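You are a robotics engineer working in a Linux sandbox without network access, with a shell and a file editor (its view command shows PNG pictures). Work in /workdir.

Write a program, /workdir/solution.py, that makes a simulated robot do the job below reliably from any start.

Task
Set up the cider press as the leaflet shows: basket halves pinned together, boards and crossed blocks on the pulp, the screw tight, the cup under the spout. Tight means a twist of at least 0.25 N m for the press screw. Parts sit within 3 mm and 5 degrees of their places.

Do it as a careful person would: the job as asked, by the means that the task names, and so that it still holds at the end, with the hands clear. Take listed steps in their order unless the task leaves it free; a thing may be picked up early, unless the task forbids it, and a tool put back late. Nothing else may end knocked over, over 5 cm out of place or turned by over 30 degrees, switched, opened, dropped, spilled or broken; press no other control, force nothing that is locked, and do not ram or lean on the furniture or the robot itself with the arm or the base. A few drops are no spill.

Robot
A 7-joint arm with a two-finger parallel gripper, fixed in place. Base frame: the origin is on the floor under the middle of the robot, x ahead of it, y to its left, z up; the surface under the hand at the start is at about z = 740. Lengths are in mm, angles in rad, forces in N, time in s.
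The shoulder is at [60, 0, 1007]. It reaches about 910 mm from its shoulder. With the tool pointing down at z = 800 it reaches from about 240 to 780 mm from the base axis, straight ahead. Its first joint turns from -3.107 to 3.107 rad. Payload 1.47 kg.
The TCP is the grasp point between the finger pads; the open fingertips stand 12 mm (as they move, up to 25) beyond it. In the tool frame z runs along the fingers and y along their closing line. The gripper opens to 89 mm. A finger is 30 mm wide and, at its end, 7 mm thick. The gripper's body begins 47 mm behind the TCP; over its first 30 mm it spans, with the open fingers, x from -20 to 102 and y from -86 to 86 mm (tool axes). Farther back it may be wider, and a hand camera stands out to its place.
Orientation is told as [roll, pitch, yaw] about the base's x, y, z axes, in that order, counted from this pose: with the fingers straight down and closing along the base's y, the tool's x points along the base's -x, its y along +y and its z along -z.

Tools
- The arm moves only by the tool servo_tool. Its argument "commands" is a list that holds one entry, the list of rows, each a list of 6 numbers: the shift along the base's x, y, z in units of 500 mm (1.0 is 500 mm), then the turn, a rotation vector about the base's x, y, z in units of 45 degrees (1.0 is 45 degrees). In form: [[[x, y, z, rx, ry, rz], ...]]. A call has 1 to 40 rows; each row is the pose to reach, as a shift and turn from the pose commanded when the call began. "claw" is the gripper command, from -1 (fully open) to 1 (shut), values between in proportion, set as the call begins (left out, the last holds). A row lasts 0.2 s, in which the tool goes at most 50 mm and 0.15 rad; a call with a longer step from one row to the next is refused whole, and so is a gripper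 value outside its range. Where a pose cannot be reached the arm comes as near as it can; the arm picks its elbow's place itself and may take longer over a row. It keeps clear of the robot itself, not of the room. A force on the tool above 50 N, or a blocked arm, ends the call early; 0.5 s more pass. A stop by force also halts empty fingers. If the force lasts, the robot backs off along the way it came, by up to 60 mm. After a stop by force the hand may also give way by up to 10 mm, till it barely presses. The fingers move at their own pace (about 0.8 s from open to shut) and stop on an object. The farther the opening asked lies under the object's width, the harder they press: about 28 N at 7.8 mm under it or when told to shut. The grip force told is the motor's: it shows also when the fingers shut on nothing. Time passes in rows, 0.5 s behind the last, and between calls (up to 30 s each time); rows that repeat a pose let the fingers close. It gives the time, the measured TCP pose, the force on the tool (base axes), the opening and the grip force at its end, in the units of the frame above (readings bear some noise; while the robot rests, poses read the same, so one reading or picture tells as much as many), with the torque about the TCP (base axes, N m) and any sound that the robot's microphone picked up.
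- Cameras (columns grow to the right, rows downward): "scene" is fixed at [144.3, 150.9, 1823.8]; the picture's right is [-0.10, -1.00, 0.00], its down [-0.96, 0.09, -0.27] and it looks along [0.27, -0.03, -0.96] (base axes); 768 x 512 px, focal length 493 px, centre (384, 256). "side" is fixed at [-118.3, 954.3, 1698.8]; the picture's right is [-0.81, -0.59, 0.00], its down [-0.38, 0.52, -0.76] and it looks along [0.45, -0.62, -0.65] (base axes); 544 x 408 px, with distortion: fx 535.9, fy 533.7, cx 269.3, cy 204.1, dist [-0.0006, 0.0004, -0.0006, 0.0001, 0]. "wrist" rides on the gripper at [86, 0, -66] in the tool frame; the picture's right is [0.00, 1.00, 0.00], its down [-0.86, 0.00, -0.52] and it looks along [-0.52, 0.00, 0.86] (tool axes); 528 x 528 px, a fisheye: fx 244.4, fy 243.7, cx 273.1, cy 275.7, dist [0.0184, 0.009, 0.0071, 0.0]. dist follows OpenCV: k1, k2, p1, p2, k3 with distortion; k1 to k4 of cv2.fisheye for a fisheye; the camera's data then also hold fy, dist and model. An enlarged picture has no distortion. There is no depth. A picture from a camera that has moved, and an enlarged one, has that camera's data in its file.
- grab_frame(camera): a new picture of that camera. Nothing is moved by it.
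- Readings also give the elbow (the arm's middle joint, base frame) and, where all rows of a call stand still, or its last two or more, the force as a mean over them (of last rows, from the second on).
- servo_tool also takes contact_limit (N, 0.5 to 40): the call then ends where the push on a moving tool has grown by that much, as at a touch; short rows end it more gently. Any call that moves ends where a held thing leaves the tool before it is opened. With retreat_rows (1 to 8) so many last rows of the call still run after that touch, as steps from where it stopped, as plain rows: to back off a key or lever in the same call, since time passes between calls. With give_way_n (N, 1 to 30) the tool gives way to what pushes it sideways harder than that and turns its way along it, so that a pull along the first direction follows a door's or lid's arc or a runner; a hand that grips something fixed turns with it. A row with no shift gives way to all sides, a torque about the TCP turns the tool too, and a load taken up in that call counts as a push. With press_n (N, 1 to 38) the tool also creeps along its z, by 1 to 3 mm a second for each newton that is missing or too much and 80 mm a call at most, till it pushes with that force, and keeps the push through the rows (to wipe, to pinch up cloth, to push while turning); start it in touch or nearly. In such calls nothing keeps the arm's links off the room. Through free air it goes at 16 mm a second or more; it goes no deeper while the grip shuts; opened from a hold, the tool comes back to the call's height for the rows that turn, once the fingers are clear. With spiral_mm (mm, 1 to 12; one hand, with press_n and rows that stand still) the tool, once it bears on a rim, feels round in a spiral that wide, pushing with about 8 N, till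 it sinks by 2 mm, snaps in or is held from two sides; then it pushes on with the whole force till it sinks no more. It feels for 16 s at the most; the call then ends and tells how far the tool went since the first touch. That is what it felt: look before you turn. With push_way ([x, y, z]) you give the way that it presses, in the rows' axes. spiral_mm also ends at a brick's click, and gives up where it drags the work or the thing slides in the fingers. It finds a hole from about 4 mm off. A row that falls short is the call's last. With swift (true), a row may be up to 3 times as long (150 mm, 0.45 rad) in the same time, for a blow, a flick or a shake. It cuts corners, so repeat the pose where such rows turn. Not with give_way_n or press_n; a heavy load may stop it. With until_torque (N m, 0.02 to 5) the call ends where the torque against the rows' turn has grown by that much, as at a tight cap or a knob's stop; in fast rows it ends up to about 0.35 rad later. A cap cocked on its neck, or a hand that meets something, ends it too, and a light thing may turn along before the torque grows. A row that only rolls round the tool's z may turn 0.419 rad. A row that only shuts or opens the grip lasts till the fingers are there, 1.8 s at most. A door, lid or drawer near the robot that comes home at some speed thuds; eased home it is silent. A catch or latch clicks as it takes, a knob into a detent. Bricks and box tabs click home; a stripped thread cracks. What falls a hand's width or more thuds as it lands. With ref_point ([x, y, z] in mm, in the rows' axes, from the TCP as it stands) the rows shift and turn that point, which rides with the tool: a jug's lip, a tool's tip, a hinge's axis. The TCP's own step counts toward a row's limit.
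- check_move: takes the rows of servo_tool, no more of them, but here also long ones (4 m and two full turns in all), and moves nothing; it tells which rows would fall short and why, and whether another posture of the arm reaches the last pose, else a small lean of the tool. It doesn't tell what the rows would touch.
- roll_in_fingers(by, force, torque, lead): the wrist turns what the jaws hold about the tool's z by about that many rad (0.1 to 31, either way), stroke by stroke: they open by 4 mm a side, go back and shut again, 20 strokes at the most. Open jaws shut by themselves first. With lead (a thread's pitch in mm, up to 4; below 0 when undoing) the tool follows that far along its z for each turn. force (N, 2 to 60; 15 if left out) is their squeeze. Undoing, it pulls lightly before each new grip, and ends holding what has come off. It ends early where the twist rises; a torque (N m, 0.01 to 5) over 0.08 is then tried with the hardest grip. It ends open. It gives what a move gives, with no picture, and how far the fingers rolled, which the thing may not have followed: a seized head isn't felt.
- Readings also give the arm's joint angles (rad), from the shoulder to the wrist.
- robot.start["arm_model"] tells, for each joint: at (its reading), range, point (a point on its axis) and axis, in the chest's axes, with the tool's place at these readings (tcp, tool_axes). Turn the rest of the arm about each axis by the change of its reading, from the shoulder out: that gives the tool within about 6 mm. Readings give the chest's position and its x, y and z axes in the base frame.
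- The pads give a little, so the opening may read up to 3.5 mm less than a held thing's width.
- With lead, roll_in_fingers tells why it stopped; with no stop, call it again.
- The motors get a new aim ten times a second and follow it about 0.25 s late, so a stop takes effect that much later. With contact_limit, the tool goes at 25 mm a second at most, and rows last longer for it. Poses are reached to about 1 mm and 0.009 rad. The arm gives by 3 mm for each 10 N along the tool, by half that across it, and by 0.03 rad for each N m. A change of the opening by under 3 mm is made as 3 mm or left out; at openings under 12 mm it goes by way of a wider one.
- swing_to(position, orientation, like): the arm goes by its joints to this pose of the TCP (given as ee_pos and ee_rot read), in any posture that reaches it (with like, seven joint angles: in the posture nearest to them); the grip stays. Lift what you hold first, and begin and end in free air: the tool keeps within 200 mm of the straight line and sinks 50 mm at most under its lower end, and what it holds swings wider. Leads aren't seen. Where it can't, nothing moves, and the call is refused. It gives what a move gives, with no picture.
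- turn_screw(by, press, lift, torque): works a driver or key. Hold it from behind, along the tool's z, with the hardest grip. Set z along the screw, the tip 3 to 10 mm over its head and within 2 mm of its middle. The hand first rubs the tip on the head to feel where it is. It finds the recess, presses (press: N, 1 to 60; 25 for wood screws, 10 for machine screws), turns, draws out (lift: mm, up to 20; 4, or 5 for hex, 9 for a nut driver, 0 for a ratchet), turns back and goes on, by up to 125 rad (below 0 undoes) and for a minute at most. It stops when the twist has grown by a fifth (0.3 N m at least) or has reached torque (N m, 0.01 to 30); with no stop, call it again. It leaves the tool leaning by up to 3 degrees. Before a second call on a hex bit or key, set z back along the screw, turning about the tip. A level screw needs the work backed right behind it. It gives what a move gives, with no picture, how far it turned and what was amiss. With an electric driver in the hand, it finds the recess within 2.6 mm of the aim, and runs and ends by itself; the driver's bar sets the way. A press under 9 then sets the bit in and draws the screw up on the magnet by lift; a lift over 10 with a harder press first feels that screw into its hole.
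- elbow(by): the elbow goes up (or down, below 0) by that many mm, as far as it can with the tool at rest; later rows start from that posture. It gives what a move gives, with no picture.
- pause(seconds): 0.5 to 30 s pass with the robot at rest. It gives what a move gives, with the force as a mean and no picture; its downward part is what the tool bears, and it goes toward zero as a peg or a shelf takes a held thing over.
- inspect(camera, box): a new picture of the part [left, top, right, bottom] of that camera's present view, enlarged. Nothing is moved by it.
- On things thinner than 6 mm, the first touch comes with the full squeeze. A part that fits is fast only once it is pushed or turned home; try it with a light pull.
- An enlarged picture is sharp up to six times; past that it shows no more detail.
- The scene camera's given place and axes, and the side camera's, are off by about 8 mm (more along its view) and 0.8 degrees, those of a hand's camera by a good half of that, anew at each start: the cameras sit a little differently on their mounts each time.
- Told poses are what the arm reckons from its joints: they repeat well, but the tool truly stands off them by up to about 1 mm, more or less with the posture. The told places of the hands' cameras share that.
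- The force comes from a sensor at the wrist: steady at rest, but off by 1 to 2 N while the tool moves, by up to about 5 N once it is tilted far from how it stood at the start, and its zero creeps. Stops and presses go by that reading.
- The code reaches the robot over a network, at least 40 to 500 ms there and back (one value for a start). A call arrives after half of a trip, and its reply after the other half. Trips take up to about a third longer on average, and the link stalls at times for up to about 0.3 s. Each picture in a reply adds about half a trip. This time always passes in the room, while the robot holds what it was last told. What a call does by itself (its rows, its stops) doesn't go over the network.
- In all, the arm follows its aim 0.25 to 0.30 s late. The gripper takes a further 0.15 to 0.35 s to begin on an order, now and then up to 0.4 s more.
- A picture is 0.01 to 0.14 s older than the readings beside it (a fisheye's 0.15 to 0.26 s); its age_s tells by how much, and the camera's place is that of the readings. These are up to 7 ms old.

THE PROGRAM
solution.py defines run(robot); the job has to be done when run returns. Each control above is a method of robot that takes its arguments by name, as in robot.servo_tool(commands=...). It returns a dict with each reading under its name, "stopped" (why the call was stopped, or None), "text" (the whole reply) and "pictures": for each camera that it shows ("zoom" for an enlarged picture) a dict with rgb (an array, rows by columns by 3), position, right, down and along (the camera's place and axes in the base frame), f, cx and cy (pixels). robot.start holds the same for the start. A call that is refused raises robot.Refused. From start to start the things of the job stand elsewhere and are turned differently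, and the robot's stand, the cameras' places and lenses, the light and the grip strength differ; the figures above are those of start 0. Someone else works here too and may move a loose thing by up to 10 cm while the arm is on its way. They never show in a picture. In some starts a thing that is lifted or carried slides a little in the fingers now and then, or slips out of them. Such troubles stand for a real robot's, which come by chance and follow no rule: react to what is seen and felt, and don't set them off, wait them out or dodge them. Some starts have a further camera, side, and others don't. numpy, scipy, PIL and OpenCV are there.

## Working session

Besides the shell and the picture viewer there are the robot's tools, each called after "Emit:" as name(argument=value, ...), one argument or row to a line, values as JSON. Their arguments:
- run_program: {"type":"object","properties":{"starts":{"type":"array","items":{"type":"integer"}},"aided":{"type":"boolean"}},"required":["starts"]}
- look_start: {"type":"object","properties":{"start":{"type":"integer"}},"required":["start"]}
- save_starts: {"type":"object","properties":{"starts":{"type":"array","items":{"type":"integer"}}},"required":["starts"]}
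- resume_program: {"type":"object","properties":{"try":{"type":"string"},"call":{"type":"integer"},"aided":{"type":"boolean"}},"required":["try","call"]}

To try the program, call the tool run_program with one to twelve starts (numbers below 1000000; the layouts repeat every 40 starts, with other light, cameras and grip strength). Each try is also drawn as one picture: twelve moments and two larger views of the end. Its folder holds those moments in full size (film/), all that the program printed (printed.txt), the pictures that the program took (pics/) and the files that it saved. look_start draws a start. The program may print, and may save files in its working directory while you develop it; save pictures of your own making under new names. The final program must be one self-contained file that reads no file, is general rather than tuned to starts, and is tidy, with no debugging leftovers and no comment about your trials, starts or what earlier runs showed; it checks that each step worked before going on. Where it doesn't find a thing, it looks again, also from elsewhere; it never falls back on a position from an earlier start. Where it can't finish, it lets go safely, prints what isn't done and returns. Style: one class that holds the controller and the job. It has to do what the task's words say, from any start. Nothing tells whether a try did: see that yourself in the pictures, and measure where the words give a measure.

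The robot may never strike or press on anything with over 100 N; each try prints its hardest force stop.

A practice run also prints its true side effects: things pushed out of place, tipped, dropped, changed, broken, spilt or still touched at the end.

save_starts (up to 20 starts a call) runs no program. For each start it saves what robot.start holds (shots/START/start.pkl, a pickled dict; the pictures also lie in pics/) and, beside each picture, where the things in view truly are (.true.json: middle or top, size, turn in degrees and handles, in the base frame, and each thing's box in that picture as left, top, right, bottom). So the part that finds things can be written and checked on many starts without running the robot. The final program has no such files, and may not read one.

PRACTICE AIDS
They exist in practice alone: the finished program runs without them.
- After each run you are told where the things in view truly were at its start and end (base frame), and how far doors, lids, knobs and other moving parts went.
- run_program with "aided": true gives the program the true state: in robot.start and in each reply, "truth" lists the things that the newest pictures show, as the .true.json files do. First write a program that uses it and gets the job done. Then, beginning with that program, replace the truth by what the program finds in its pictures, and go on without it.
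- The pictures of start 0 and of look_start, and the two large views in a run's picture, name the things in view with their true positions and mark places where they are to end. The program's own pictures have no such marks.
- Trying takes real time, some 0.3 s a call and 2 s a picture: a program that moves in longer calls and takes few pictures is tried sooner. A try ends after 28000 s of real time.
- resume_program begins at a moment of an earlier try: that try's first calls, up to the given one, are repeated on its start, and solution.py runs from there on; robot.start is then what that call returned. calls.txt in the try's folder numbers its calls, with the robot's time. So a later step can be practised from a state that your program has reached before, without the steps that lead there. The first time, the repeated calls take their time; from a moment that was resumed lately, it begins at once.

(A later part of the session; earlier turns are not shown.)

```bash
cd /workdir; sed -n 431,850p src/5_job.py
```

```text
    def spots(self, kind=None):
        return [spot for name, spots in self.steps for spot in spots if kind in (None, name)]

    def placed(self):
        return [spot.thing for spot in self.spots() if spot.thing]

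    def loose(self, kind=None):
        """The things that are neither at a place on the press nor in the hand."""
        return [t for t in self.things if kind in (None, t.kind) and not among(t, [self.held, *self.placed()])]

    def spot_missing(self, view, point):
        """Looks in the view just taken for the missing things; each has to pass in the enlarged tiles."""
        for kind in self.missing():
            rough = [self.refit(kind, pose, [view], 7) for pose in self.candidates(kind, view, point)]
            for guess in sorted(rough, key=lambda guess: -guess.quality * (0.4 + 0.6 * guess.alone)):
                thing = Record(kind=kind, pose=guess.pose, eye=view.pose[:3, 3])
                if kind not in self.missing() or guess.quality < 0.25 or not self.in_sight(thing, view):
                    continue
                found = self.refit(kind, guess.pose, self.close_ups(view, thing), 5)
                cand(Record(kind=kind, pose=found.pose), guess, found)  #D
                if self.vacant(kind, found.pose):
                    self.accept(kind, found, 0.62, thing.eye)

    def accept(self, kind, found, least, eye=None):
        """Takes note of a thing that was seen from the eye, or keeps it as a hunch. What was seen through it was not real."""
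        thing = Record(kind=kind, pose=found.pose, eye=eye, doubt=least - likeness(kind, found))
        if thing.doubt < 0:
            solids = obstacle(SHAPES[kind], thing.pose).solids
            self.things = [t for t in self.things
                           if t.eye is None or hidden(apply(t.pose, INSIDES[t.kind]), t.eye, solids).mean() < 0.35]
            self.things.append(thing)
        elif thing.doubt < min(0.17, least - 0.45):
            self.hunches.append(thing)

    def look_again(self):
        """Looks from closer by at the doubtful sightings of what is still missing."""
        fresh = sorted((t for t in self.hunches if t.eye is not None), key=lambda thing: thing.doubt)
        self.hunches = [t for t in self.hunches if t.eye is None]
        for thing in fresh:
            if thing.kind in self.missing() and self.vacant(thing.kind, thing.pose):
                self.travel(self.vantage(apply(thing.pose, MIDDLES[thing.kind]), pi, 0.15, 300))
                found = self.refit(thing.kind, thing.pose, [self.look(thing)], 6, rise=0.5)
                dbg("   again", thing.kind, thing.doubt, found.quality, found.edges, err(Record(kind=thing.kind, pose=found.pose)))  #D
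                found.pose = settled(thing.kind, found.pose)
                self.accept(thing.kind, found, 0.6)

    def follow_hunches(self):
        """Takes the best of the doubtful sightings for what is still missing after a search."""
        self.look_again()
        hunches, self.hunches = self.hunches, []
        for thing in sorted(hunches, key=lambda thing: thing.doubt):
            if thing.kind in self.missing() and self.vacant(thing.kind, thing.pose):
                dbg("   hunch", thing.kind, thing.doubt, err(thing))  #D
                self.things.append(thing)
        for thing in self.things:
            thing.eye = None
        dbg("missing", self.missing())  #D

    def search(self, point, yaw):
        """Looks down at that part of the bench for things that have gone and for missing ones that stand upright."""
        self.travel(self.vantage(point, yaw, 0, 450))
        view = self.picture()
        self.check_loose(view, point, 330)
        self.spot_missing(view, point)
        return view

    def lookouts(self):
        """Points on the bench to look down at, each with the turn of the hand to do it in."""
        middle, left = self.stand.pose[:3, 3], np.cross(Z, self.ahead)
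        return [(middle + x * self.ahead + y * left, yaw) for x, y, yaw in (
            (-70, 200, -pi / 2), (-70, -200, pi / 2), (-200, 0, pi / 2), (-150, 330, -pi / 2), (-150, -330, pi / 2),
            (80, 250, pi), (80, -250, pi), (-100, 150, pi / 2), (-100, -150, -pi / 2))]

    def remember(self, name, view):
        """Keeps a view, to tell later what has changed."""
        self.earlier[name] = Record(tool=view.told @ inv(CAMERA_MOUNT), edges=edge_map(view),
                                    poses=[thing.pose for thing in [self.stand, *self.things]])

    def identify(self, kind, views, point):
        """The best fit for a thing of that kind that lies in any way on something at the point."""
        form, others, starts = SHAPES[kind], self.solids(shift(*point)), []
        bare = shape(form.edges, form.solids, form.shafts, form.skin[form.skin[:, 3] != NOT_WOOD], form.corners)
        for up in directions(kind):
            rest = shift(z=point[2] - BENCH_Z) @ resting(kind, up)
            starts += [pose @ rest for pose in sightings(moved(rest, bare), views[0], point, 45, cell=3, count=2)]
        fits = [fit(form, pose, views, others, ANYHOW, 9) for pose in starts]
        for count, reach in ((12, 9), (6, 6), (6, 3), (0, 0)):
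            fits.sort(key=lambda found: (0.25 - found.quality) * np.sqrt(found.count))
            starts = [found.pose for found in fits[:count]]
            starts += [pose @ change for pose in starts[:2] for change in LOOKALIKES.get(kind, [])]
            fits += [fit(form, pose, views, others, ANYHOW, reach) for pose in starts]
        return next((found for found in fits if found.count > 60 * len(views) and self.vacant(kind, found.pose)), None)

    def examine(self, points):
        """Looks from several sides for missing things that may lie anyhow, on something at one of the points."""
        middle, views = max(points, key=lambda point: point[2]) + 15 * Z, []
        around = np.vstack([point + list(product((-85, 85), (-85, 85), (0, 40))) for point in points])
        for yaw, slant in ((pi / 2, 0), (1.0, 0.6), (-1.0, 0.6), (pi, 0.6), (2.1, 0.5), (-2.1, 0.5)):
            tool = self.vantage(middle, yaw, slant, 320)
            blocked = hidden(middle[None], (tool @ CAMERA_MOUNT)[:3, 3], self.solids(shift(*middle)))[0]
            if not views or len(views) < 4 and not blocked:
                self.travel(tool)
                views.append(self.look_at(around))
        for kind, point in product(self.missing(), points):
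            if kind in self.missing() and (found := self.identify(kind, views, point)):
                dbg("   identify", kind, len(views), np.rint(point - BENCH_Z * Z), found.quality, *([found.count, six(found.pose), err(Record(kind=kind, pose=found.pose))] if found.quality else []))  #D
                found.pose = settled(kind, found.pose)
                self.accept(kind, found, 0.56 if kind in ("pin", "screw") else 0.7)

    def perches(self, ground, eye):
        """The points on the line from a point of the bench to the eye at which a thing could lie."""
        line = [ground + (eye - ground) * (BENCH_Z + z - ground[2]) / (eye - ground)[2] for z in (6, 30, 88, 165, 192, 215)]
        solids = self.solids(shift(*ground))
        return [point for point in line if point is line[0] or solids and depth_outside(point[None], solids)[0] < 25]

    def on_bench(self, ground):
        """Whether that point belongs to the part of the bench that the arm can work on."""
        return 200 < norm((ground - self.base)[:2]) < 900 and ground @ self.ahead > self.front

    def changes(self, earlier):
        """Goes back to where an earlier view was taken. Tells how plainly and where something new may lie there."""
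        self.travel(earlier.tool)
        view = self.picture()
        self.check_loose(view, view.pose[:3, 3], 330)
        self.spot_missing(view, np.r_[view.pose[:2, 3], BENCH_Z])
        shifted = [t for t in [self.stand, *self.things] if min(displacement(t, pose) for pose in earlier.poses) > 2]
        self.look_again()
        return [(merit, ground, view.pose[:3, 3]) for merit, ground in novelties(view, earlier.edges, map(extent, shifted))
                if self.on_bench(ground)][:4]

    def find_missing(self, near):
        """Looks for the missing things: near that point, where something has changed, and over the whole bench."""
        if near is not None and self.missing():
            ground = np.r_[near[:2], BENCH_Z]
            self.search(ground, np.copysign(pi / 2, (self.stand.pose[:3, 3] - near) @ np.cross(Z, self.ahead)))
            self.look_again()
            if self.missing():
                self.examine(self.perches(ground, ground + Z))
        changes, seen = [], []
        for earlier in self.earlier.values():
            if self.missing():
                changes += self.changes(earlier)
        for _, ground, eye in sorted(changes, key=lambda change: -change[0]):
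            if self.missing() and len(seen) < 8 and all(norm(ground - point) > 40 for point in seen):
                seen.append(ground)
                self.examine(self.perches(ground, eye))
        for lookout in self.lookouts():
            if self.missing():
                self.search(*lookout)
        self.follow_hunches()

    def survey(self):
        """Finds the stand, the camera's true place, the furniture and all parts."""
        if not self.find_stand([view_of(p) for name, p in self.robot.start["pictures"].items() if name != "side"]):
            for bearing in (0.0, 0.8, -0.5, 1.4):
                self.travel(self.vantage(apply(turn(bearing * Z), [500, 0, BENCH_Z]), pi / 2, 0, 480))
                if self.find_stand([self.picture()]):
                    break
            else:
                raise Setback("the press stand was not found")
        for _ in range(3):
            self.travel(self.vantage(self.stand.pose[:3, 3], pi / 2, 0, 470))
            wide = self.picture()
            self.find_stand([wide])
            self.find_furniture(wide)
            close = [self.look(self.stand)]
            for yaw, slant, distance in ((1.0, 0.6, 300), (pi, 0.6, 300), (-1.0, 0.6, 300), (-pi / 2, 0, 330)):
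                self.travel(self.vantage(apply(self.stand.pose, [0, 0, 100]), yaw, slant, distance))
                close.append(self.look(self.stand))
            if self.calibrate(close):
                break
        wide.pose = wide.told @ self.correction
        self.find_furniture(wide)
        self.remember("press", wide)
        for number, lookout in enumerate(self.lookouts()):
            if number < 2 or self.missing():
                self.remember(number, self.search(*lookout))
            if number:
                self.look_again()
        self.follow_hunches()
        self.mark_work_area()
        self.plan_ahead()

    def mark_work_area(self):
        """The part of the bench that the press's things span, and the border beyond which other things lie."""
        points = np.vstack([apply(t.pose, SHAPES[t.kind].edges[::5, :3]) for t in [self.stand, *self.things]
                            if t.kind != "screw"])
        self.work_area = solid(points[:, :2], 0, 2000).solids[0]
        left = np.cross(Z, self.ahead)
        self.border = np.r_[left, -10 - (points @ left).max()]
        self.front = (points @ self.ahead).min() - 100

    def fit_stand(self, view):
        found = fit(SHAPES["stand"], self.stand.pose, [view], self.solids(self.stand.pose, [self.stand]), reach=5)  #D
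        dbg("   press", round(found.quality, 2), found.count, six(inv(self.stand.pose) @ found.pose))  #D
        return found  #D
        return fit(SHAPES["stand"], self.stand.pose, [view], self.solids(self.stand.pose, [self.stand]), reach=5)

    def check_stand(self, view):
        """Where the view shows the stand, which has to be where it was thought to be."""
        found = self.fit_stand(view)
        way, angle = apart(found.pose, self.stand.pose)
        if found.count > 120 and (found.quality < 0.4 or way > 4 or angle > 0.035):
            raise Setback("the press is not where it was")
        return found.pose

    def follow_stand(self, wide):
        """Finds the stand again where it has been pushed, and moves what is on it along."""
        found = self.fit_stand(wide)
        if found.quality < 0.4 or displacement(self.stand, found.pose) > 4 or not self.placed():
            starts = sightings(SHAPES["stand"], wide, self.stand.pose[:3, 3], 150, cell=4, count=2)
            found = self.best_fit(SHAPES["stand"], [self.stand.pose, *starts], [wide], reach=8)
            found = fit(SHAPES["stand"], found.pose, [self.look(Record(kind="stand", pose=found.pose))])
            way = displacement(self.stand, found.pose) * (found.quality > 0.35)
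            if way > 3 * bool(self.placed()):
                self.note_pushed(found.pose @ inv(self.stand.pose))
            if way > 25 and not self.tight:
                self.plan_ahead()

    def note_pushed(self, change):
        for thing in [self.stand, *self.placed()]:
            thing.pose = change @ thing.pose

    def review(self):
        """Looks down on the press, and measures against the stand where each part on it lies."""
        self.set_opening(88)
        self.travel(self.vantage(self.stand.pose[:3, 3] - 20 * self.ahead, pi, 0, 450))
        wide = self.picture()
        self.follow_stand(wide)
        view = self.look(self.stand, *self.placed())
        view.pose = self.stand.pose @ inv(self.check_stand(view)) @ view.pose
        for step, (kind, spots) in enumerate(self.steps):
            for thing in [spot.thing for spot in spots if spot.thing]:
                found = self.refit(kind, thing.pose, [view], 4, [thing])
                if step >= self.begun() or found.quality < .5 or displacement(thing, found.pose) > 1.5: dbg("   review", kind, round(found.quality, 2), found.count, six(inv(thing.pose) @ found.pose), err(Record(kind=kind, pose=found.pose)))  #D
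                if found.quality > 0.45 and found.count > 40:
                    thing.pose = found.pose
                elif found.count > 40 and step >= self.begun() and kind != "screw":
                    self.track_askew(thing, view)
        if not self.missing():
            self.remember("press", wide)

    def track_askew(self, thing, view):
        """Fits a thing that has not come down flat at its place."""
        found = fit(SHAPES[thing.kind], thing.pose, [view], self.solids(thing.pose, [thing]), ANYHOW, 11)
        dbg("   askew", thing.kind, found.quality, six(inv(thing.pose) @ found.pose))  #D
        if found.quality < 0.65:
            self.forget([thing])
            raise Setback(f"the {thing.kind} is not in its place")
        thing.pose = found.pose

    def track(self, thing, view, reach=6.0, rise=0.02):
        """Fits a resting thing anew. Tells how far it lies from where it was thought to be."""
        found = self.refit(thing.kind, thing.pose, [view], reach, [thing], rise)
        dbg("   track", thing.kind, round(found.edges, 2), round(found.colour, 2), found.count, six(inv(thing.pose) @ found.pose))  #D
        if likeness(thing.kind, found) < 0.4:
            self.forget([thing])
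            raise Setback(f"the {thing.kind} is not where it was")
        change, thing.pose = displacement(thing, found.pose), found.pose
        return change

    def between_pads(self):
        """The middle of the pads' contact."""
        return apply(self.tool, [0, 0, fingertip(self.gap) - 7])

    def track_gripped(self, thing):
        """Fits a thing that the fingers have just shut on. They roll a toppled basket half onto two of its staves."""
        view, pads = self.look(thing), shift(*self.between_pads())
        if thing.kind == "basket half" and toppled(thing):
            starts = [pads @ turn(angle * thing.pose[:3, 2]) @ inv(pads) @ thing.pose for angle in (0, -0.15, 0.15)]
            thing.pose = self.best_fit(SHAPES[thing.kind], starts, [view], play=ROLLED, frame=pads).pose
        self.track(thing, view, 6, 1.0 if toppled(thing) else 0.02)

    def track_held(self):
        """Follows the held thing where it has slid down between the pads or swung about their middle."""
        thing = self.held
        view = self.look(thing)
        thing.pose, closing = self.tool @ thing.in_hand, self.tool[:3, 1]
        across = unit(np.cross(closing, Z))
        frame = pose_of(np.c_[across, closing, np.cross(across, closing)], self.between_pads())
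        play = IN_FINGERS * {"basket half": [1, 1, 1, 3, 1, 2], "pin": [1, 1, 1, 1, 3, 1]}.get(thing.kind, 1)
        starts = [shift(z=-slide) @ thing.pose for slide in (0, 8, 15)]
        found = self.best_fit(SHAPES[thing.kind], starts, [view], 0.05, play=play, frame=frame)
        dbg("   held", round(found.edges, 2), round(found.colour, 2), found.count, six(inv(self.tool) @ found.pose @ inv(thing.in_hand)), self.gap, hand_err(self, found.pose))  #D
        if found.quality > 0.35 and displacement(thing, found.pose) > 1:
            thing.pose, thing.in_hand = found.pose, inv(self.tool) @ found.pose

    # ------------------------------------------------------------ taking and placing

    def grip_costs(self, grips, paths, gaps, obstacles, limit):
        """What each grip costs on its path of tool poses: inf out of reach or without room.

        Room is checked in the order of the cost so far, and only up to the limit's number of good grips.
        """
        joints, strain = self.inverse(np.reshape(paths, (-1, 4, 4)))
        joints, strain = joints.reshape(len(paths), -1, 7), strain.reshape(len(paths), -1).max(axis=1) + grips
        body = np.array(paths) @ HAND_BODY.T
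        beyond, height = self.border @ body, body[..., 2, :] - BENCH_Z
        strain += 4 * ((beyond > 0) & (height < np.minimum(25 + 0.7 * beyond, 80))).any(axis=(1, 2))
        costs = np.full(len(paths), np.inf)
        for k in np.argsort(strain)[:np.isfinite(strain).sum()]:
            room = self.room(joints[k], gaps[k], obstacles).min(axis=0)
            if room.min() > 0.3:
                costs[k] = strain[k] + np.sum(2 * ramp(room, 3.5, 0) + 0.3 * ramp(room, 25, 5))
                if np.isfinite(costs).sum() >= limit:
                    break
        return costs

    def way_out(self, thing):
        """The offsets by which a thing is lifted."""
        local = apply(inv(self.stand.pose), thing.pose[:3, 3])
        if thing.kind == "cup" and upright(thing.pose) and norm(local - [135, 0, 16]) < 25:
            return min(self.ways_in("cup"), key=lambda ways: ways[0] @ self.ahead)[::-1]
        return np.array([Z * (60 if upright(thing.pose) and thing.kind in ("pin", "screw") else 35)])

    def ways_in(self, kind, spot=None):
        """The ways by which a thing can come to the spot, each as offsets from it."""
        ways = np.array([WAY_IN[kind]] + CUP_FROM_THE_SIDE * (kind == "cup"))
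        ways = ways @ (self.stand.pose @ spot.pose if kind == "board" else self.stand.pose)[:3, :3].T
        for half in self.spots("basket half"):
            if kind == "board" and half.thing and half.pose[0, 0] * spot.pose[0, 0] > 0:
                ways[:, :-1, :2] += (half.thing.pose - self.stand.pose)[:2, 3]  # past the rim, where that stands
        return ways

    def take_costs(self, thing, grips, obstacles, limit=np.inf):
        """What each grip costs for taking the thing; one that has failed before costs more."""
        tools = [thing.pose @ grip.tool for grip in grips]
        paths = [[tool, tool @ shift(z=-35), tool @ shift(z=-70), shift(*self.way_out(thing)[-1]) @ tool]
                 for tool in tools]
        costs = [grip.cost + flat_view(tool)
                 + sum(kind == thing.kind and norm(failed - grip.tool) < 3 for kind, failed in self.failed_grips)
                 for grip, tool in zip(grips, tools)]
        return self.grip_costs(costs, paths, [g.opening for g in grips], obstacles, limit)

    def best_put(self, thing, grips, costs, targets, ways, spot=None):
        """Of the grips at these costs and the target poses, the best pair for setting the thing down."""
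        outward = (targets[0][:3, 3] - self.base) * [1, 1, 0]
        if spot and thing.kind in ("board", "block", "disc") and norm(outward) > 600:  # leaned, it gets farther out
            targets = [leaned(thing.kind, target, lean * np.cross(unit(outward), Z))
                       for lean in (0, 0.03, 0.06) for target in targets]
        targets = np.array(targets)
        tools = targets @ np.array([grip.tool for grip in grips])[:, None]
        costs = costs[:, None] + 3 * np.arccos(np.clip(targets[:, 2, 2], -1, 1)) * (thing.kind != "screw")
        costs[(tools[..., 2, :3] @ HAND_OUTLINE.T).min(axis=2) + tools[..., 2, 3] < BENCH_Z] = np.inf
        costs += flat_view(tools) * toppled(thing)
        if thing.kind == "basket half":  # let go while tipped, it has to swing upright between the fingers
            costs += 15 * np.abs(tools[..., 2, 1]) * ((targets[:, 2, 2] > 0.8) & (targets[:, 2, 2] < 0.999))
        if spot and thing.kind == "pin":  # from over the basket the camera does not see the eyes
            costs += 4 * (norm((tools @ CAMERA_MOUNT - self.stand.pose)[..., :2, 3], axis=-1) < 60)
        pairs = np.transpose(np.unravel_index(np.argsort(costs, axis=None), costs.shape))
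        pairs = pairs[:np.isfinite(costs).sum()]
        if not len(pairs):
            return Record(cost=np.inf)
        hands = [[grips[k].opening, *np.rint(50 * tools[k, n].ravel())] for k, n in pairs]
        pairs = pairs[np.sort(np.unique(hands, axis=0, return_index=True)[1])[:2400]]
        paths = [[shift(*way) @ tools[k, n] for way in [0 * Z, 45 * Z, *ways[:2]]] for k, n in pairs]
        if spot and thing.kind == "pin":
            for path, (k, n) in zip(paths, pairs):
                path += [targets[n] @ shift(z=z) @ turn(-prong_side(grips[k]) * PIN_LEAN * X) @ grips[k].tool
                         for z in (25, 40)]
        totals = self.grip_costs(costs[tuple(pairs.T)], paths, [grips[k].opening - 3 for k, _ in pairs],
                                 self.obstacles(thing), 25)
        k, n = pairs[np.argmin(totals)]
        return Record(cost=totals.min(), thing=thing, grip=grips[k], target=targets[n], ways=ways, spot=spot)

    def plans(self, thing, spots, obstacles=None):
        """For each spot on the press, the best way to bring the thing there in one grip."""
        grips = grips_of(thing)
        costs = self.take_costs(thing, grips, obstacles or self.obstacles())
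        plans = []
        for spot in spots:
            targets = [self.stand.pose @ spot.pose @ spin for spin in spins(SYMMETRY[thing.kind])]
            options = (self.best_put(thing, grips, costs, targets, ways, spot) for ways in self.ways_in(thing.kind, spot))
            plans.append(next((plan for plan in options if np.isfinite(plan.cost)), Record(cost=np.inf)))
        return plans

    def place_for(self, thing, spot):
        """The pose at the spot that is the nearest for the thing."""
        target = self.stand.pose @ spot.pose
        if thing.kind in ROUND + ("screw",):
            return target @ turn(untwist(inv(target) @ thing.pose)[5] * Z)
        return min((target @ spin for spin in spins(SYMMETRY[thing.kind])), key=lambda pose: displacement(thing, pose))

    def sits_at(self, thing, spot):
        """Whether the thing is at the spot, or only needs a nudge."""
        pose = self.place_for(thing, spot)
        return (displacement(thing, pose) < (5.5 if thing.kind == "pin" else 12) and apart(thing.pose, pose)[1] < 0.2
                and thing.pose[2, 2] > 0.997)

    def is_off(self, spot):
        """Whether the thing at the spot lies so far from its very place that it should be set right."""
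        thing, pose = spot.thing, self.place_for(spot.thing, spot)
        if thing.kind == "pin":
            return norm((thing.pose - pose)[:3, 3]) > TOLERANCE or apart(thing.pose, pose)[1] > radians(3.2)
        return displacement(thing, pose) > TOLERANCE

    def nudge(self, spot):
        """A plan that lifts the thing at the spot a little and sets it right."""
        thing, grips = spot.thing, grips_of(spot.thing)
        costs = self.take_costs(thing, grips, self.obstacles())
        return self.best_put(thing, grips, costs, [self.place_for(thing, spot)], np.array([4 * Z]), spot)

    def built_up(self, kind):
        """The obstacles that the press will be when a thing of that kind has its turn."""
        last = max(k for k, step in enumerate(self.steps) if step[0] == kind)
        return [obstacle(SHAPES[name], self.stand.pose @ spot.pose) for name, spots in self.steps[:last] for spot in spots]

    def stopover(self, thing):
        """A plan that sets the thing down on a free part of the bench, from where one grip gets it to a spot."""
        grips, others, rests = grips_of(thing), self.obstacles(thing), ways_to_rest(thing)
        costs = self.take_costs(thing, grips, self.obstacles())
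        if np.isinf(costs.min()) and not toppled(thing):
            grips = grips_of(thing, anyhow=True)
            costs = self.take_costs(thing, grips, self.obstacles())
        points = apply(rests[0], SHAPES[thing.kind].edges[:, :3])
        middle = (points.min(axis=0) + points.max(axis=0)) / 2 * [1, 1, 0]
        later = others + self.built_up(thing.kind) + ([obstacle(SHAPES["stand"], self.nearer.pose)] if self.nearer else [])
        spots = [spot for spot in self.spots(thing.kind) if not spot.thing][-2:]
        grid = np.array([[x, y, BENCH_Z + 10] for x in range(-300, 800, 20) for y in range(-600, 900, 20)])
        grid = grid[depth_outside(grid, [self.work_area]) < -20]
```

```bash
cd /workdir; sed -n 851,1241p src/5_job.py
```

```text
        space = depth_outside(grid, [s for body in later[1:] for s in body.solids]) - norm((points - middle)[:, :2], axis=1).max()
        merit = np.minimum(space, 60) - 0.2 * np.abs(norm((grid - self.base)[:, :2], axis=1) - 450)
        merit += 0.3 * np.minimum(norm(grid - self.stand.pose[:3, 3], axis=1), 300)
        merit[space < 6] = -np.inf
        for _ in range(4):
            if np.isinf(merit.max()) or np.isinf(costs.min()):
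                break
            centre = grid[np.argmax(merit)]
            merit[norm(grid - centre, axis=1) < 70] = -np.inf
            options = []
            for spin in spins(8 if SYMMETRY[thing.kind] < 3 or thing.kind == "screw" or toppled(thing) else 1):
                site = shift(*centre[:2], BENCH_Z) @ spin @ shift(*-middle)
                there = Record(kind=thing.kind, pose=site @ rests[0])
                plan = self.best_put(thing, grips, costs, [site @ rest for rest in rests], [40 * Z, 12 * Z])
                if np.isfinite(plan.cost):
                    onward = self.plans(there, spots, later + [obstacle(SHAPES[thing.kind], there.pose)])
                    plan.onward = min(option.cost for option in onward)
                    plan.cost += plan.onward
                    options.append(plan)
            best = min(options, key=lambda plan: plan.cost, default=Record(cost=np.inf))
            if np.isfinite(best.cost):
                return best
        return Record(cost=np.inf)

    def choose(self, kind, spots):
        """The next move toward filling the spots: of the best assignment, the harder half first.

        What has fallen on the press is cleared away first, and what has toppled is stood up; a pin needs no standing up.
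        """
        loose = self.loose(kind)
        if len(loose) < len(spots):
            raise Setback(f"a {kind} was not found")
        loose = [t for t in loose if norm((t.pose - self.stand.pose)[:2, 3]) < 105] or loose
        for thing in loose:
            if toppled(thing) and kind != "pin" and np.isfinite((plan := self.stopover(thing)).cost):
                return plan
        table = [self.plans(thing, spots) for thing in loose]
        options = [[table[row][column] for column, row in enumerate(rows)]
                   for rows in permutations(range(len(loose)), len(spots))] or [[plan] for row in table for plan in row]
        best = min(options, key=lambda plans: sum(min(plan.cost, 20) for plan in plans))
        direct = [plan for plan in best if np.isfinite(plan.cost)]
        if direct:
            plan = max(direct, key=lambda plan: plan.cost)
            detour = self.stopover(plan.thing) if kind == "basket half" and plan.grip.cost > 2.5 else Record(cost=np.inf)
            return detour if np.isfinite(detour.cost) and detour.onward < plan.cost - 1.5 else plan
        neighbours = [t for t in self.loose() if not among(t, loose) and t.kind != "rack" and
                      any(clearance(t, thing) < 45 for thing in loose)]
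        for thing in loose + sorted(neighbours, key=lambda t: min(clearance(t, thing) for thing in loose)):
            if not (thing.kind == "pin" and upright(thing.pose)) and np.isfinite((plan := self.stopover(thing)).cost):
                return plan
        self.forget(loose)
        self.berth = NARROW_BERTH
        raise Setback(f"no grip was found for the {kind}")

    def walled_in(self, thing):
        """Whether the press, once built up, will leave no good grip on the thing."""
        obstacles = self.furniture + [obstacle(SHAPES[t.kind], t.pose) for t in (self.stand, thing)]
        return self.take_costs(thing, grips_of(thing), obstacles + self.built_up(thing.kind), 10).min() > 6

    def plan_ahead(self):
        """Decides whether the stand has to come nearer, and which parts have to be moved out of the way first."""
        inward = (self.base - self.stand.pose[:3, 3]) * [1, 1, 0]
        self.in_the_way = [t for t in self.loose() if t.kind in dict(self.steps[2:]) and self.walled_in(t)]
        self.nearer = None
        if norm(inward) > UPRIGHT_REACH:
            ahead = max(46, norm(inward) - UPRIGHT_REACH - 10) * unit(inward)
            places = [Record(kind="stand", pose=shift(*ahead + aside * np.cross(Z, ahead)) @ self.stand.pose)
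                      for aside in (0, 0.4, -0.4, 0.8, -0.8)]
            self.nearer = max(places, key=lambda place: min([5] + [clearance(t, place) for t in self.loose("rack")]))
            self.in_the_way += [t for t in self.loose()
                                if t.kind not in ("rack", "pin") and clearance(t, self.nearer) < 14]

    def rim_grip(self, toward):
        """The best grip on the rim of the stand's tray on that side, if there is any."""
        grips = [(abs(aside) / 25 + lean, self.stand.pose @ turn((toward + radians(aside)) * Z) @ shift(100.3, 0, 91)
                  @ turn(lean * Y) @ grip.tool) for aside in (0, -20, 20, -35, 35) for lean in (0.3, 0.55, 0.8)
                 for grip in pinches(0 * Z, pi / 2, 4, -3, [0], plays=[10])]
        costs = self.grip_costs([cost for cost, _ in grips], [[tool @ shift(z=-40), tool] for _, tool in grips],
                                [16] * len(grips), self.obstacles(), len(grips))
        dbg("   pull", np.argmin(costs), costs.min())  #D
        return grips[np.argmin(costs)][1] if np.isfinite(costs.min()) else None

    def draw_stand_in(self):
        """Draws the stand a little nearer by the rim of its tray, so that an upright hand can reach the screw."""
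        way = (self.nearer.pose - self.stand.pose)[:3, 3]
        grip = self.rim_grip(np.arctan2(*(way @ self.stand.pose[:3, :3])[1::-1]))
        if grip is None:
            self.nearer = None
            return
        self.set_opening(16)
        self.travel(grip @ shift(z=-40))
        self.check_stand(self.picture())
        if not self.line(grip, 8, contact_limit=6):
            raise Setback("the fingers met something on their way to the tray")
        self.set_opening(-1)
        self.line(shift(*way) @ grip, 4, contact_limit=40)
        dbg("   drawn", self.force, self.gap)  #D
        self.note_pushed(shift(*(self.tool - grip)[:2, 3]))
        self.nearer = None
        self.set_opening(16)
        self.line(self.tool @ shift(z=-40), 10)
        self.review()

    def take(self, plan):
        thing, grip = plan.thing, plan.grip
        nudging = plan.nudging = plan.spot and plan.spot.thing is thing
        self.set_opening(grip.opening)
        was = thing.pose

        def before_grip(back):
            return thing.pose @ inv(idle_turn(thing, was)) @ grip.tool @ shift(z=-back)

        if not nudging:
            self.travel(self.with_room(shift(z=max(0, BENCH_Z + 165 - before_grip(70)[2, 3])) @ before_grip(70), 0))
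            if not self.check_loose(self.picture(), was[:3, 3], 220) or displacement(thing, was) > 8:
                raise Setback(f"something has been moved near the {thing.kind}")
        self.travel(before_grip(70))
        for back in (35, 0):
            if self.track(thing, self.look(thing), 5) > 8:
                raise Setback(f"the {thing.kind} has been moved")
            if not self.line(before_grip(back), 8, contact_limit=6):
                raise Setback(f"the fingers met something on their way to the {thing.kind}")
        if nudging:
            self.track(thing, self.look(thing), 3)
            plan.target = thing.pose @ inv(was) @ plan.target
        self.set_opening(-1)
        if abs(self.gap - grip.width + 1.5) > 4.5:
            raise Setback(f"the fingers missed the {thing.kind}")
        self.track_gripped(thing)
        plan.target = plan.target @ idle_turn(thing, was)
        ways = plan.ways if nudging else self.way_out(thing)
        thing.way_back = Record(thing=thing, grip=grip, target=thing.pose, ways=ways[::-1], spot=None)
        self.held, thing.grip_gap, thing.in_hand = thing, self.gap, inv(self.tool) @ thing.pose
        dbg("   bias", self.gap, err(thing), hand_err(self, thing.pose, True))  #D
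        if nudging:
            plan.spot.thing = None
        if not self.carry([shift(*way) @ thing.pose for way in ways], 10, 15):
            raise Setback(f"the {thing.kind} did not come up")

    def carry(self, poses, step, limit):
        """Takes the held thing through these poses, as far as it gets without a touch."""
        tools = [self.tool, *[pose @ inv(self.held.in_hand) for pose in poses]]
        return self.follow(paced(tools, step) + tools[-1:], contact_limit=limit)

    def lower(self, plan, attempt):
        """Brings the held thing in along its way and down onto its place."""
        aside = (self.stand.pose @ plan.spot.pose)[:3, :3] @ SEARCH[attempt] if plan.spot else 0
        poses = [shift(*way + aside) @ plan.target for way in [*plan.ways, -0.8 * Z]]
        second = min(1, len(plan.ways) - 1)
        self.carry(poses[second:second + 1], 8, 5)
        self.track_held()
        self.carry(poses[second:], 2, 3.5)

    def tip_in(self, plan, attempt):
        """Tips a basket half, so that its middle comes down well inside the lugs and its ends pass over the ribs.

        Then it is drawn out against the lugs, which centre it, and set upright.
        """
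        def tipped(outward, height, lean):
            return plan.target @ shift(72 + outward, 0, height) @ turn(lean * Y) @ shift(-72)

        aside = shift(*1.5 * SEARCH[attempt])
        self.carry([shift(z=8) @ plan.thing.pose, tipped(0, 15, HALF_LEAN)], 5, 6)
        if self.carry([pose @ aside for pose in (tipped(-3, 12, HALF_LEAN), tipped(-3, 1, HALF_LEAN))], 2, 6) \
                or (plan.thing.pose - tipped(0, 4, HALF_LEAN))[2, 3] < 0:
            self.carry([tipped(3, 1, HALF_LEAN) @ aside], 2, 5)
            self.carry([tipped(2.5, 1, 0) @ aside, tipped(0, 1, 0) @ aside, tipped(0, -0.8, 0) @ aside], 2, 5)
        dbg("   tipped", six(inv(plan.target) @ plan.thing.pose))  #D

    def insert_pin(self, plan, attempt):
        """Leans the pin, so that the prong under the camera goes in first and draws its eye to the right distance.

        Once it is down, the pin is moved to its very place within the play of the eyes.
        """
        target, near, pin = plan.target, prong_side(plan.grip), plan.thing
        lifted = shift(z=max(0, 38 + (target - pin.pose)[2, 3])) @ pin.pose
        self.carry([lifted, target @ shift(*-26 * unit((plan.grip.tool @ CAMERA_MOUNT)[:2, 3]), 42)], 8, 5)
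        self.track_held()
        view = self.look_at(apply(target, list(product((-22, 22), (-34, 34), (-31, 22)))))
        eyes = []
        for half in (spot.thing for spot in self.spots("basket half")):
            eye = min(EYES, key=lambda eye: norm(apply(half.pose, eye) - target[:3, 3]))
            found = fit(SHAPES[half.kind], half.pose, [view], self.solids(half.pose, [half]), AT_JOINT, 3,
                        shift(*apply(half.pose, eye)))
            dbg("   half", round(found.edges, 2), round(found.colour, 2), found.count, apply(found.pose, eye) - apply(half.pose, eye))  #D
            eyes.append(apply(inv(target) @ (found.pose if found.quality > 0.4 else half.pose), eye))
        back, front = sorted(eyes, key=lambda eye: eye[1])
        plan.target = target @ shift(*(back + front)[:2] / 2) @ turn(np.arctan2(*(front - back)[:2] * [-1, 1]) * Z)
        half_span = norm(front - back) / 2
        dbg("   eyes", back, front)  #D
        target = plan.target @ shift(*SEARCH[attempt] * 0.8)

        def prong(side, height, lean):
            return target @ shift(0, side * half_span, height) @ turn(-near * lean * X) @ shift(0, -side * 12, 24)

        if self.carry([prong(near, 12, PIN_LEAN), prong(near, 6, PIN_LEAN)], 8, 4) and \
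                self.carry([prong(near, -2, PIN_LEAN), prong(-near, 24 * np.sin(PIN_LEAN) - 2, PIN_LEAN),
                            prong(-near, -2, 0), prong(-near, -5, 0)], 1.5, 4):
            self.carry([prong(-near, -25.5, 0) @ shift(y=near * np.clip(half_span - 12, -0.5, 0.5))], 3, 6)
        if (pin.pose - target)[2, 3] < 2:
            plan.target = self.place_for(pin, plan.spot)
            self.carry([shift(z=(pin.pose - plan.target)[2, 3] + 0.8) @ plan.target], 1, 6)

    def put(self, plan):
        """Sets the held thing down at its target, and lets go once it is down."""
        thing, start = plan.thing, shift(*plan.ways[0]) @ plan.target
        if displacement(thing, start) > 20:
            self.travel(start @ inv(thing.in_hand))
            self.track_held()
            if plan.spot:
                self.check_stand(self.picture())
        if plan.spot:
            plan.spot.tries += 1
        inserting = thing.kind if plan.spot and not plan.nudging else None
        for attempt in range(len(SEARCH) if plan.spot else 4):
            if inserting == "pin":
                self.insert_pin(plan, attempt)
            elif inserting == "basket half" and attempt:
                self.tip_in(plan, attempt)
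            else:
                self.lower(plan, attempt)
            self.track_held()
            short = (thing.pose - plan.target)[2, 3]
            dbg("   short", round(short, 1), self.force, err(thing))  #D
            if short < (3 if plan.spot and thing.kind != "screw" else 4.5) and displacement(thing, plan.target) < 12:
                break
        else:
            raise Setback(f"the {thing.kind} did not go down into its place")
        self.release(plan.grip.opening - 3)
        rest = self.place_for(thing, plan.spot) if plan.spot else plan.target
        thing.pose = pose_of(rest[:3, :3], [*thing.pose[:2, 3], rest[2, 3]])
        if plan.spot:
            plan.spot.thing = thing
        self.line(shift(z=45) @ self.tool if plan.spot else self.tool @ shift(z=-60), 10)

    def release(self, opening):
        self.held = None
        self.set_opening(opening)

    def carry_out(self, plan):
        dbg("grip", plan.thing.kind, six(plan.grip.tool @ TOOL_DOWN), plan.grip.opening, plan.cost, "to", six(plan.spot.pose if plan.spot else plan.target), "NUDGE %.1f" % displacement(plan.thing, plan.target) if len(plan.ways) == 1 and plan.thing.kind != "pin" else "")  #D
        self.moves += 1
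        if self.moves > 60:
            raise Setback("the parts have been moved too often")
        self.failed_grips.append((plan.thing.kind, plan.grip.tool))
        self.take(plan)
        self.put(plan)
        self.failed_grips.pop()
        self.berth = WIDE_BERTH
        if plan.spot:
            self.review()
        else:
            self.track(plan.thing, self.look(plan.thing))

    def tip_height(self, screw):
        """Measures how high the tip of the screw stands on the press."""
        self.track_turned(screw, self.look(screw))
        return (screw.pose - self.stand.pose)[2, 3]

    def track_turned(self, screw, view):
        """Fits the screw on the axis of the press, whatever its height and its turn."""
        starts = [self.stand.pose @ shift(z=z) @ turn(k * pi / 12 * Z) for z in (149, 155, 162) for k in range(4)]
        found = self.best_fit(SHAPES["screw"], starts, [view], others=self.solids(screw.pose, [screw]),
                              play=np.array([0.5, 0.5, 5, 5e-5, 5e-5, 0.3]), reach=3)
        dbg("   screw", found.quality, six(inv(self.stand.pose) @ found.pose), err(Record(kind="screw", pose=found.pose)))  #D
        if found.quality < 0.45:
            raise Setback("the screw does not stand in the nut")
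        screw.pose = found.pose

    def tighten(self, screw):
        """Turns the screw down by its knob until it is tight."""
        axis = self.stand.pose[:3, 3]
        grip = shift(*axis + (106 + fingertip(54)) * Z) @ turn((self.bearing(axis) + pi) * Z) @ TOOL_DOWN
        above = self.within_reach(shift(z=195) @ grip)
        self.set_opening(74)
        self.travel(above)
        if not self.line(shift(z=self.tip_height(screw)) @ grip, 8, contact_limit=5):
            raise Setback("the fingers met something on their way to the knob")
        for _ in range(4):
            reply = self.note(self.robot.roll_in_fingers(by=31, force=20, torque=0.5, lead=3))
            dbg("   roll", reply["stopped"], reply["fingers rolled"], reply["ee_pos"])  #D
            self.opening = self.gap
            if reply["stopped"]:
                break
        self.set_opening(74)
        self.line(pose_of(grip[:3, :3], self.tool[:3, 3]), contact_limit=10)
        self.line(above, 10)
        self.tight = "torque" in str(reply["stopped"]) and self.tip_height(screw) < TIGHT_TIP + 4
        if not self.tight:
            raise Setback("the screw did not come tight")
        self.review()

    def let_go(self):
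        """Lowers the held thing until it touches, and opens the hand."""
        thing = self.held
        self.carry([shift(z=BENCH_Z - 2 - extent(thing)[:, 2].min()) @ thing.pose], 5, 4)
        self.release(self.gap + 10)
        self.forget([thing])

    def back_off(self):
        """Frees the hand after a setback: puts what it holds back where it was taken, and draws back."""
        if self.held:
            try:
                self.carry([shift(z=20) @ self.held.pose], 8, 10)
                self.put(self.held.way_back)
                return
            except Setback:
                if self.held:
                    self.let_go()
        self.set_opening(min(88, max(self.opening, self.gap + 8 * (self.opening < 0))))
        ways = [-self.tool[:3, 2], Z, unit(self.open_air + 430 * Z - self.tool[:3, 3])]
        tools = [shift(*35 * way) @ self.tool for way in ways]
        room = self.room(self.inverse(tools)[0], self.gap, self.furniture).min(axis=1)
        self.line(tools[np.argmax(np.minimum(room, 5))], 8, contact_limit=10)
        if self.blocked:
            self.swing(self.with_room(shift(z=130) @ self.tool, 25))

    def begun(self):
        """The number of the last step that has been begun."""
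        return max([k for k, (_, spots) in enumerate(self.steps) if any(spot.thing for spot in spots)], default=0)

    def next_step(self):
        """Does the next thing that the leaflet asks for. Tells whether there was any."""
        checkpoint(self)  #D
        while self.in_the_way:
            thing = self.in_the_way.pop()
            if among(thing, self.things) and np.isfinite((plan := self.stopover(thing)).cost):
                self.carry_out(plan)
        if self.nearer:
            self.draw_stand_in()
        for step, (kind, spots) in enumerate(self.steps):
            if step >= self.begun() and not (kind == "screw" and spots[0].thing):
                things = self.loose(kind) + [spot.thing for spot in spots if spot.thing]
                for spot in spots:
                    spot.thing = next((thing for thing in things if self.sits_at(thing, spot)), None)
            for spot in spots:
                if (spot.thing and step >= self.begun() and kind != "screw" and spot.tries < 5 and self.is_off(spot)
                        and np.isfinite((plan := self.nudge(spot)).cost)):
                    self.carry_out(plan)
                    return True
            if free := [spot for spot in spots if not spot.thing]:
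                self.carry_out(self.choose(kind, free))
                return True
            if kind == "screw" and not self.tight:
                self.tighten(spots[0].thing)
                return True
        return False

    def recover(self, again):
        """Gets the hand free and finds out anew where everything is; after another setback, in another order."""
        self.back_off()
        if self.work_area is not None:
            self.set_opening(88)
            self.find_missing(None if again else self.last_seen)
            self.review()

    def undone(self):
        """What the leaflet still asks for."""
        names = [kind for kind, spots in self.steps for spot in spots if not spot.thing]
        return names + ["tightening the screw"] * (not self.tight)

    def run(self):
        setbacks, trouble = Counter(), None
        while setbacks[len(self.undone())] < 6:
            try:
                if trouble:
                    self.recover(setbacks[len(self.undone())] % 2 == 0)
                if self.work_area is None:
                    self.survey()
                while self.next_step():
                    pass
                print("The cider press is set up.")
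                return
            except (Setback, self.robot.Refused) as setback:
                dbg("SETBACK", setback)  #D
                trouble = setback
                setbacks[len(self.undone())] += 2 if "not found" in str(trouble) else 1
        self.give_up(trouble)

    def give_up(self, trouble):
        for step in (self.back_off, lambda: self.travel(self.vantage(self.open_air, pi, 0, 480))):
            try:
                step()
            except (Setback, self.robot.Refused):
                pass
        print(f"Stopped, because {trouble}. Not done: {', '.join(self.undone())}.")


def run(robot):
    debug_run(robot); return  #D
    CiderPress(robot).run()
```

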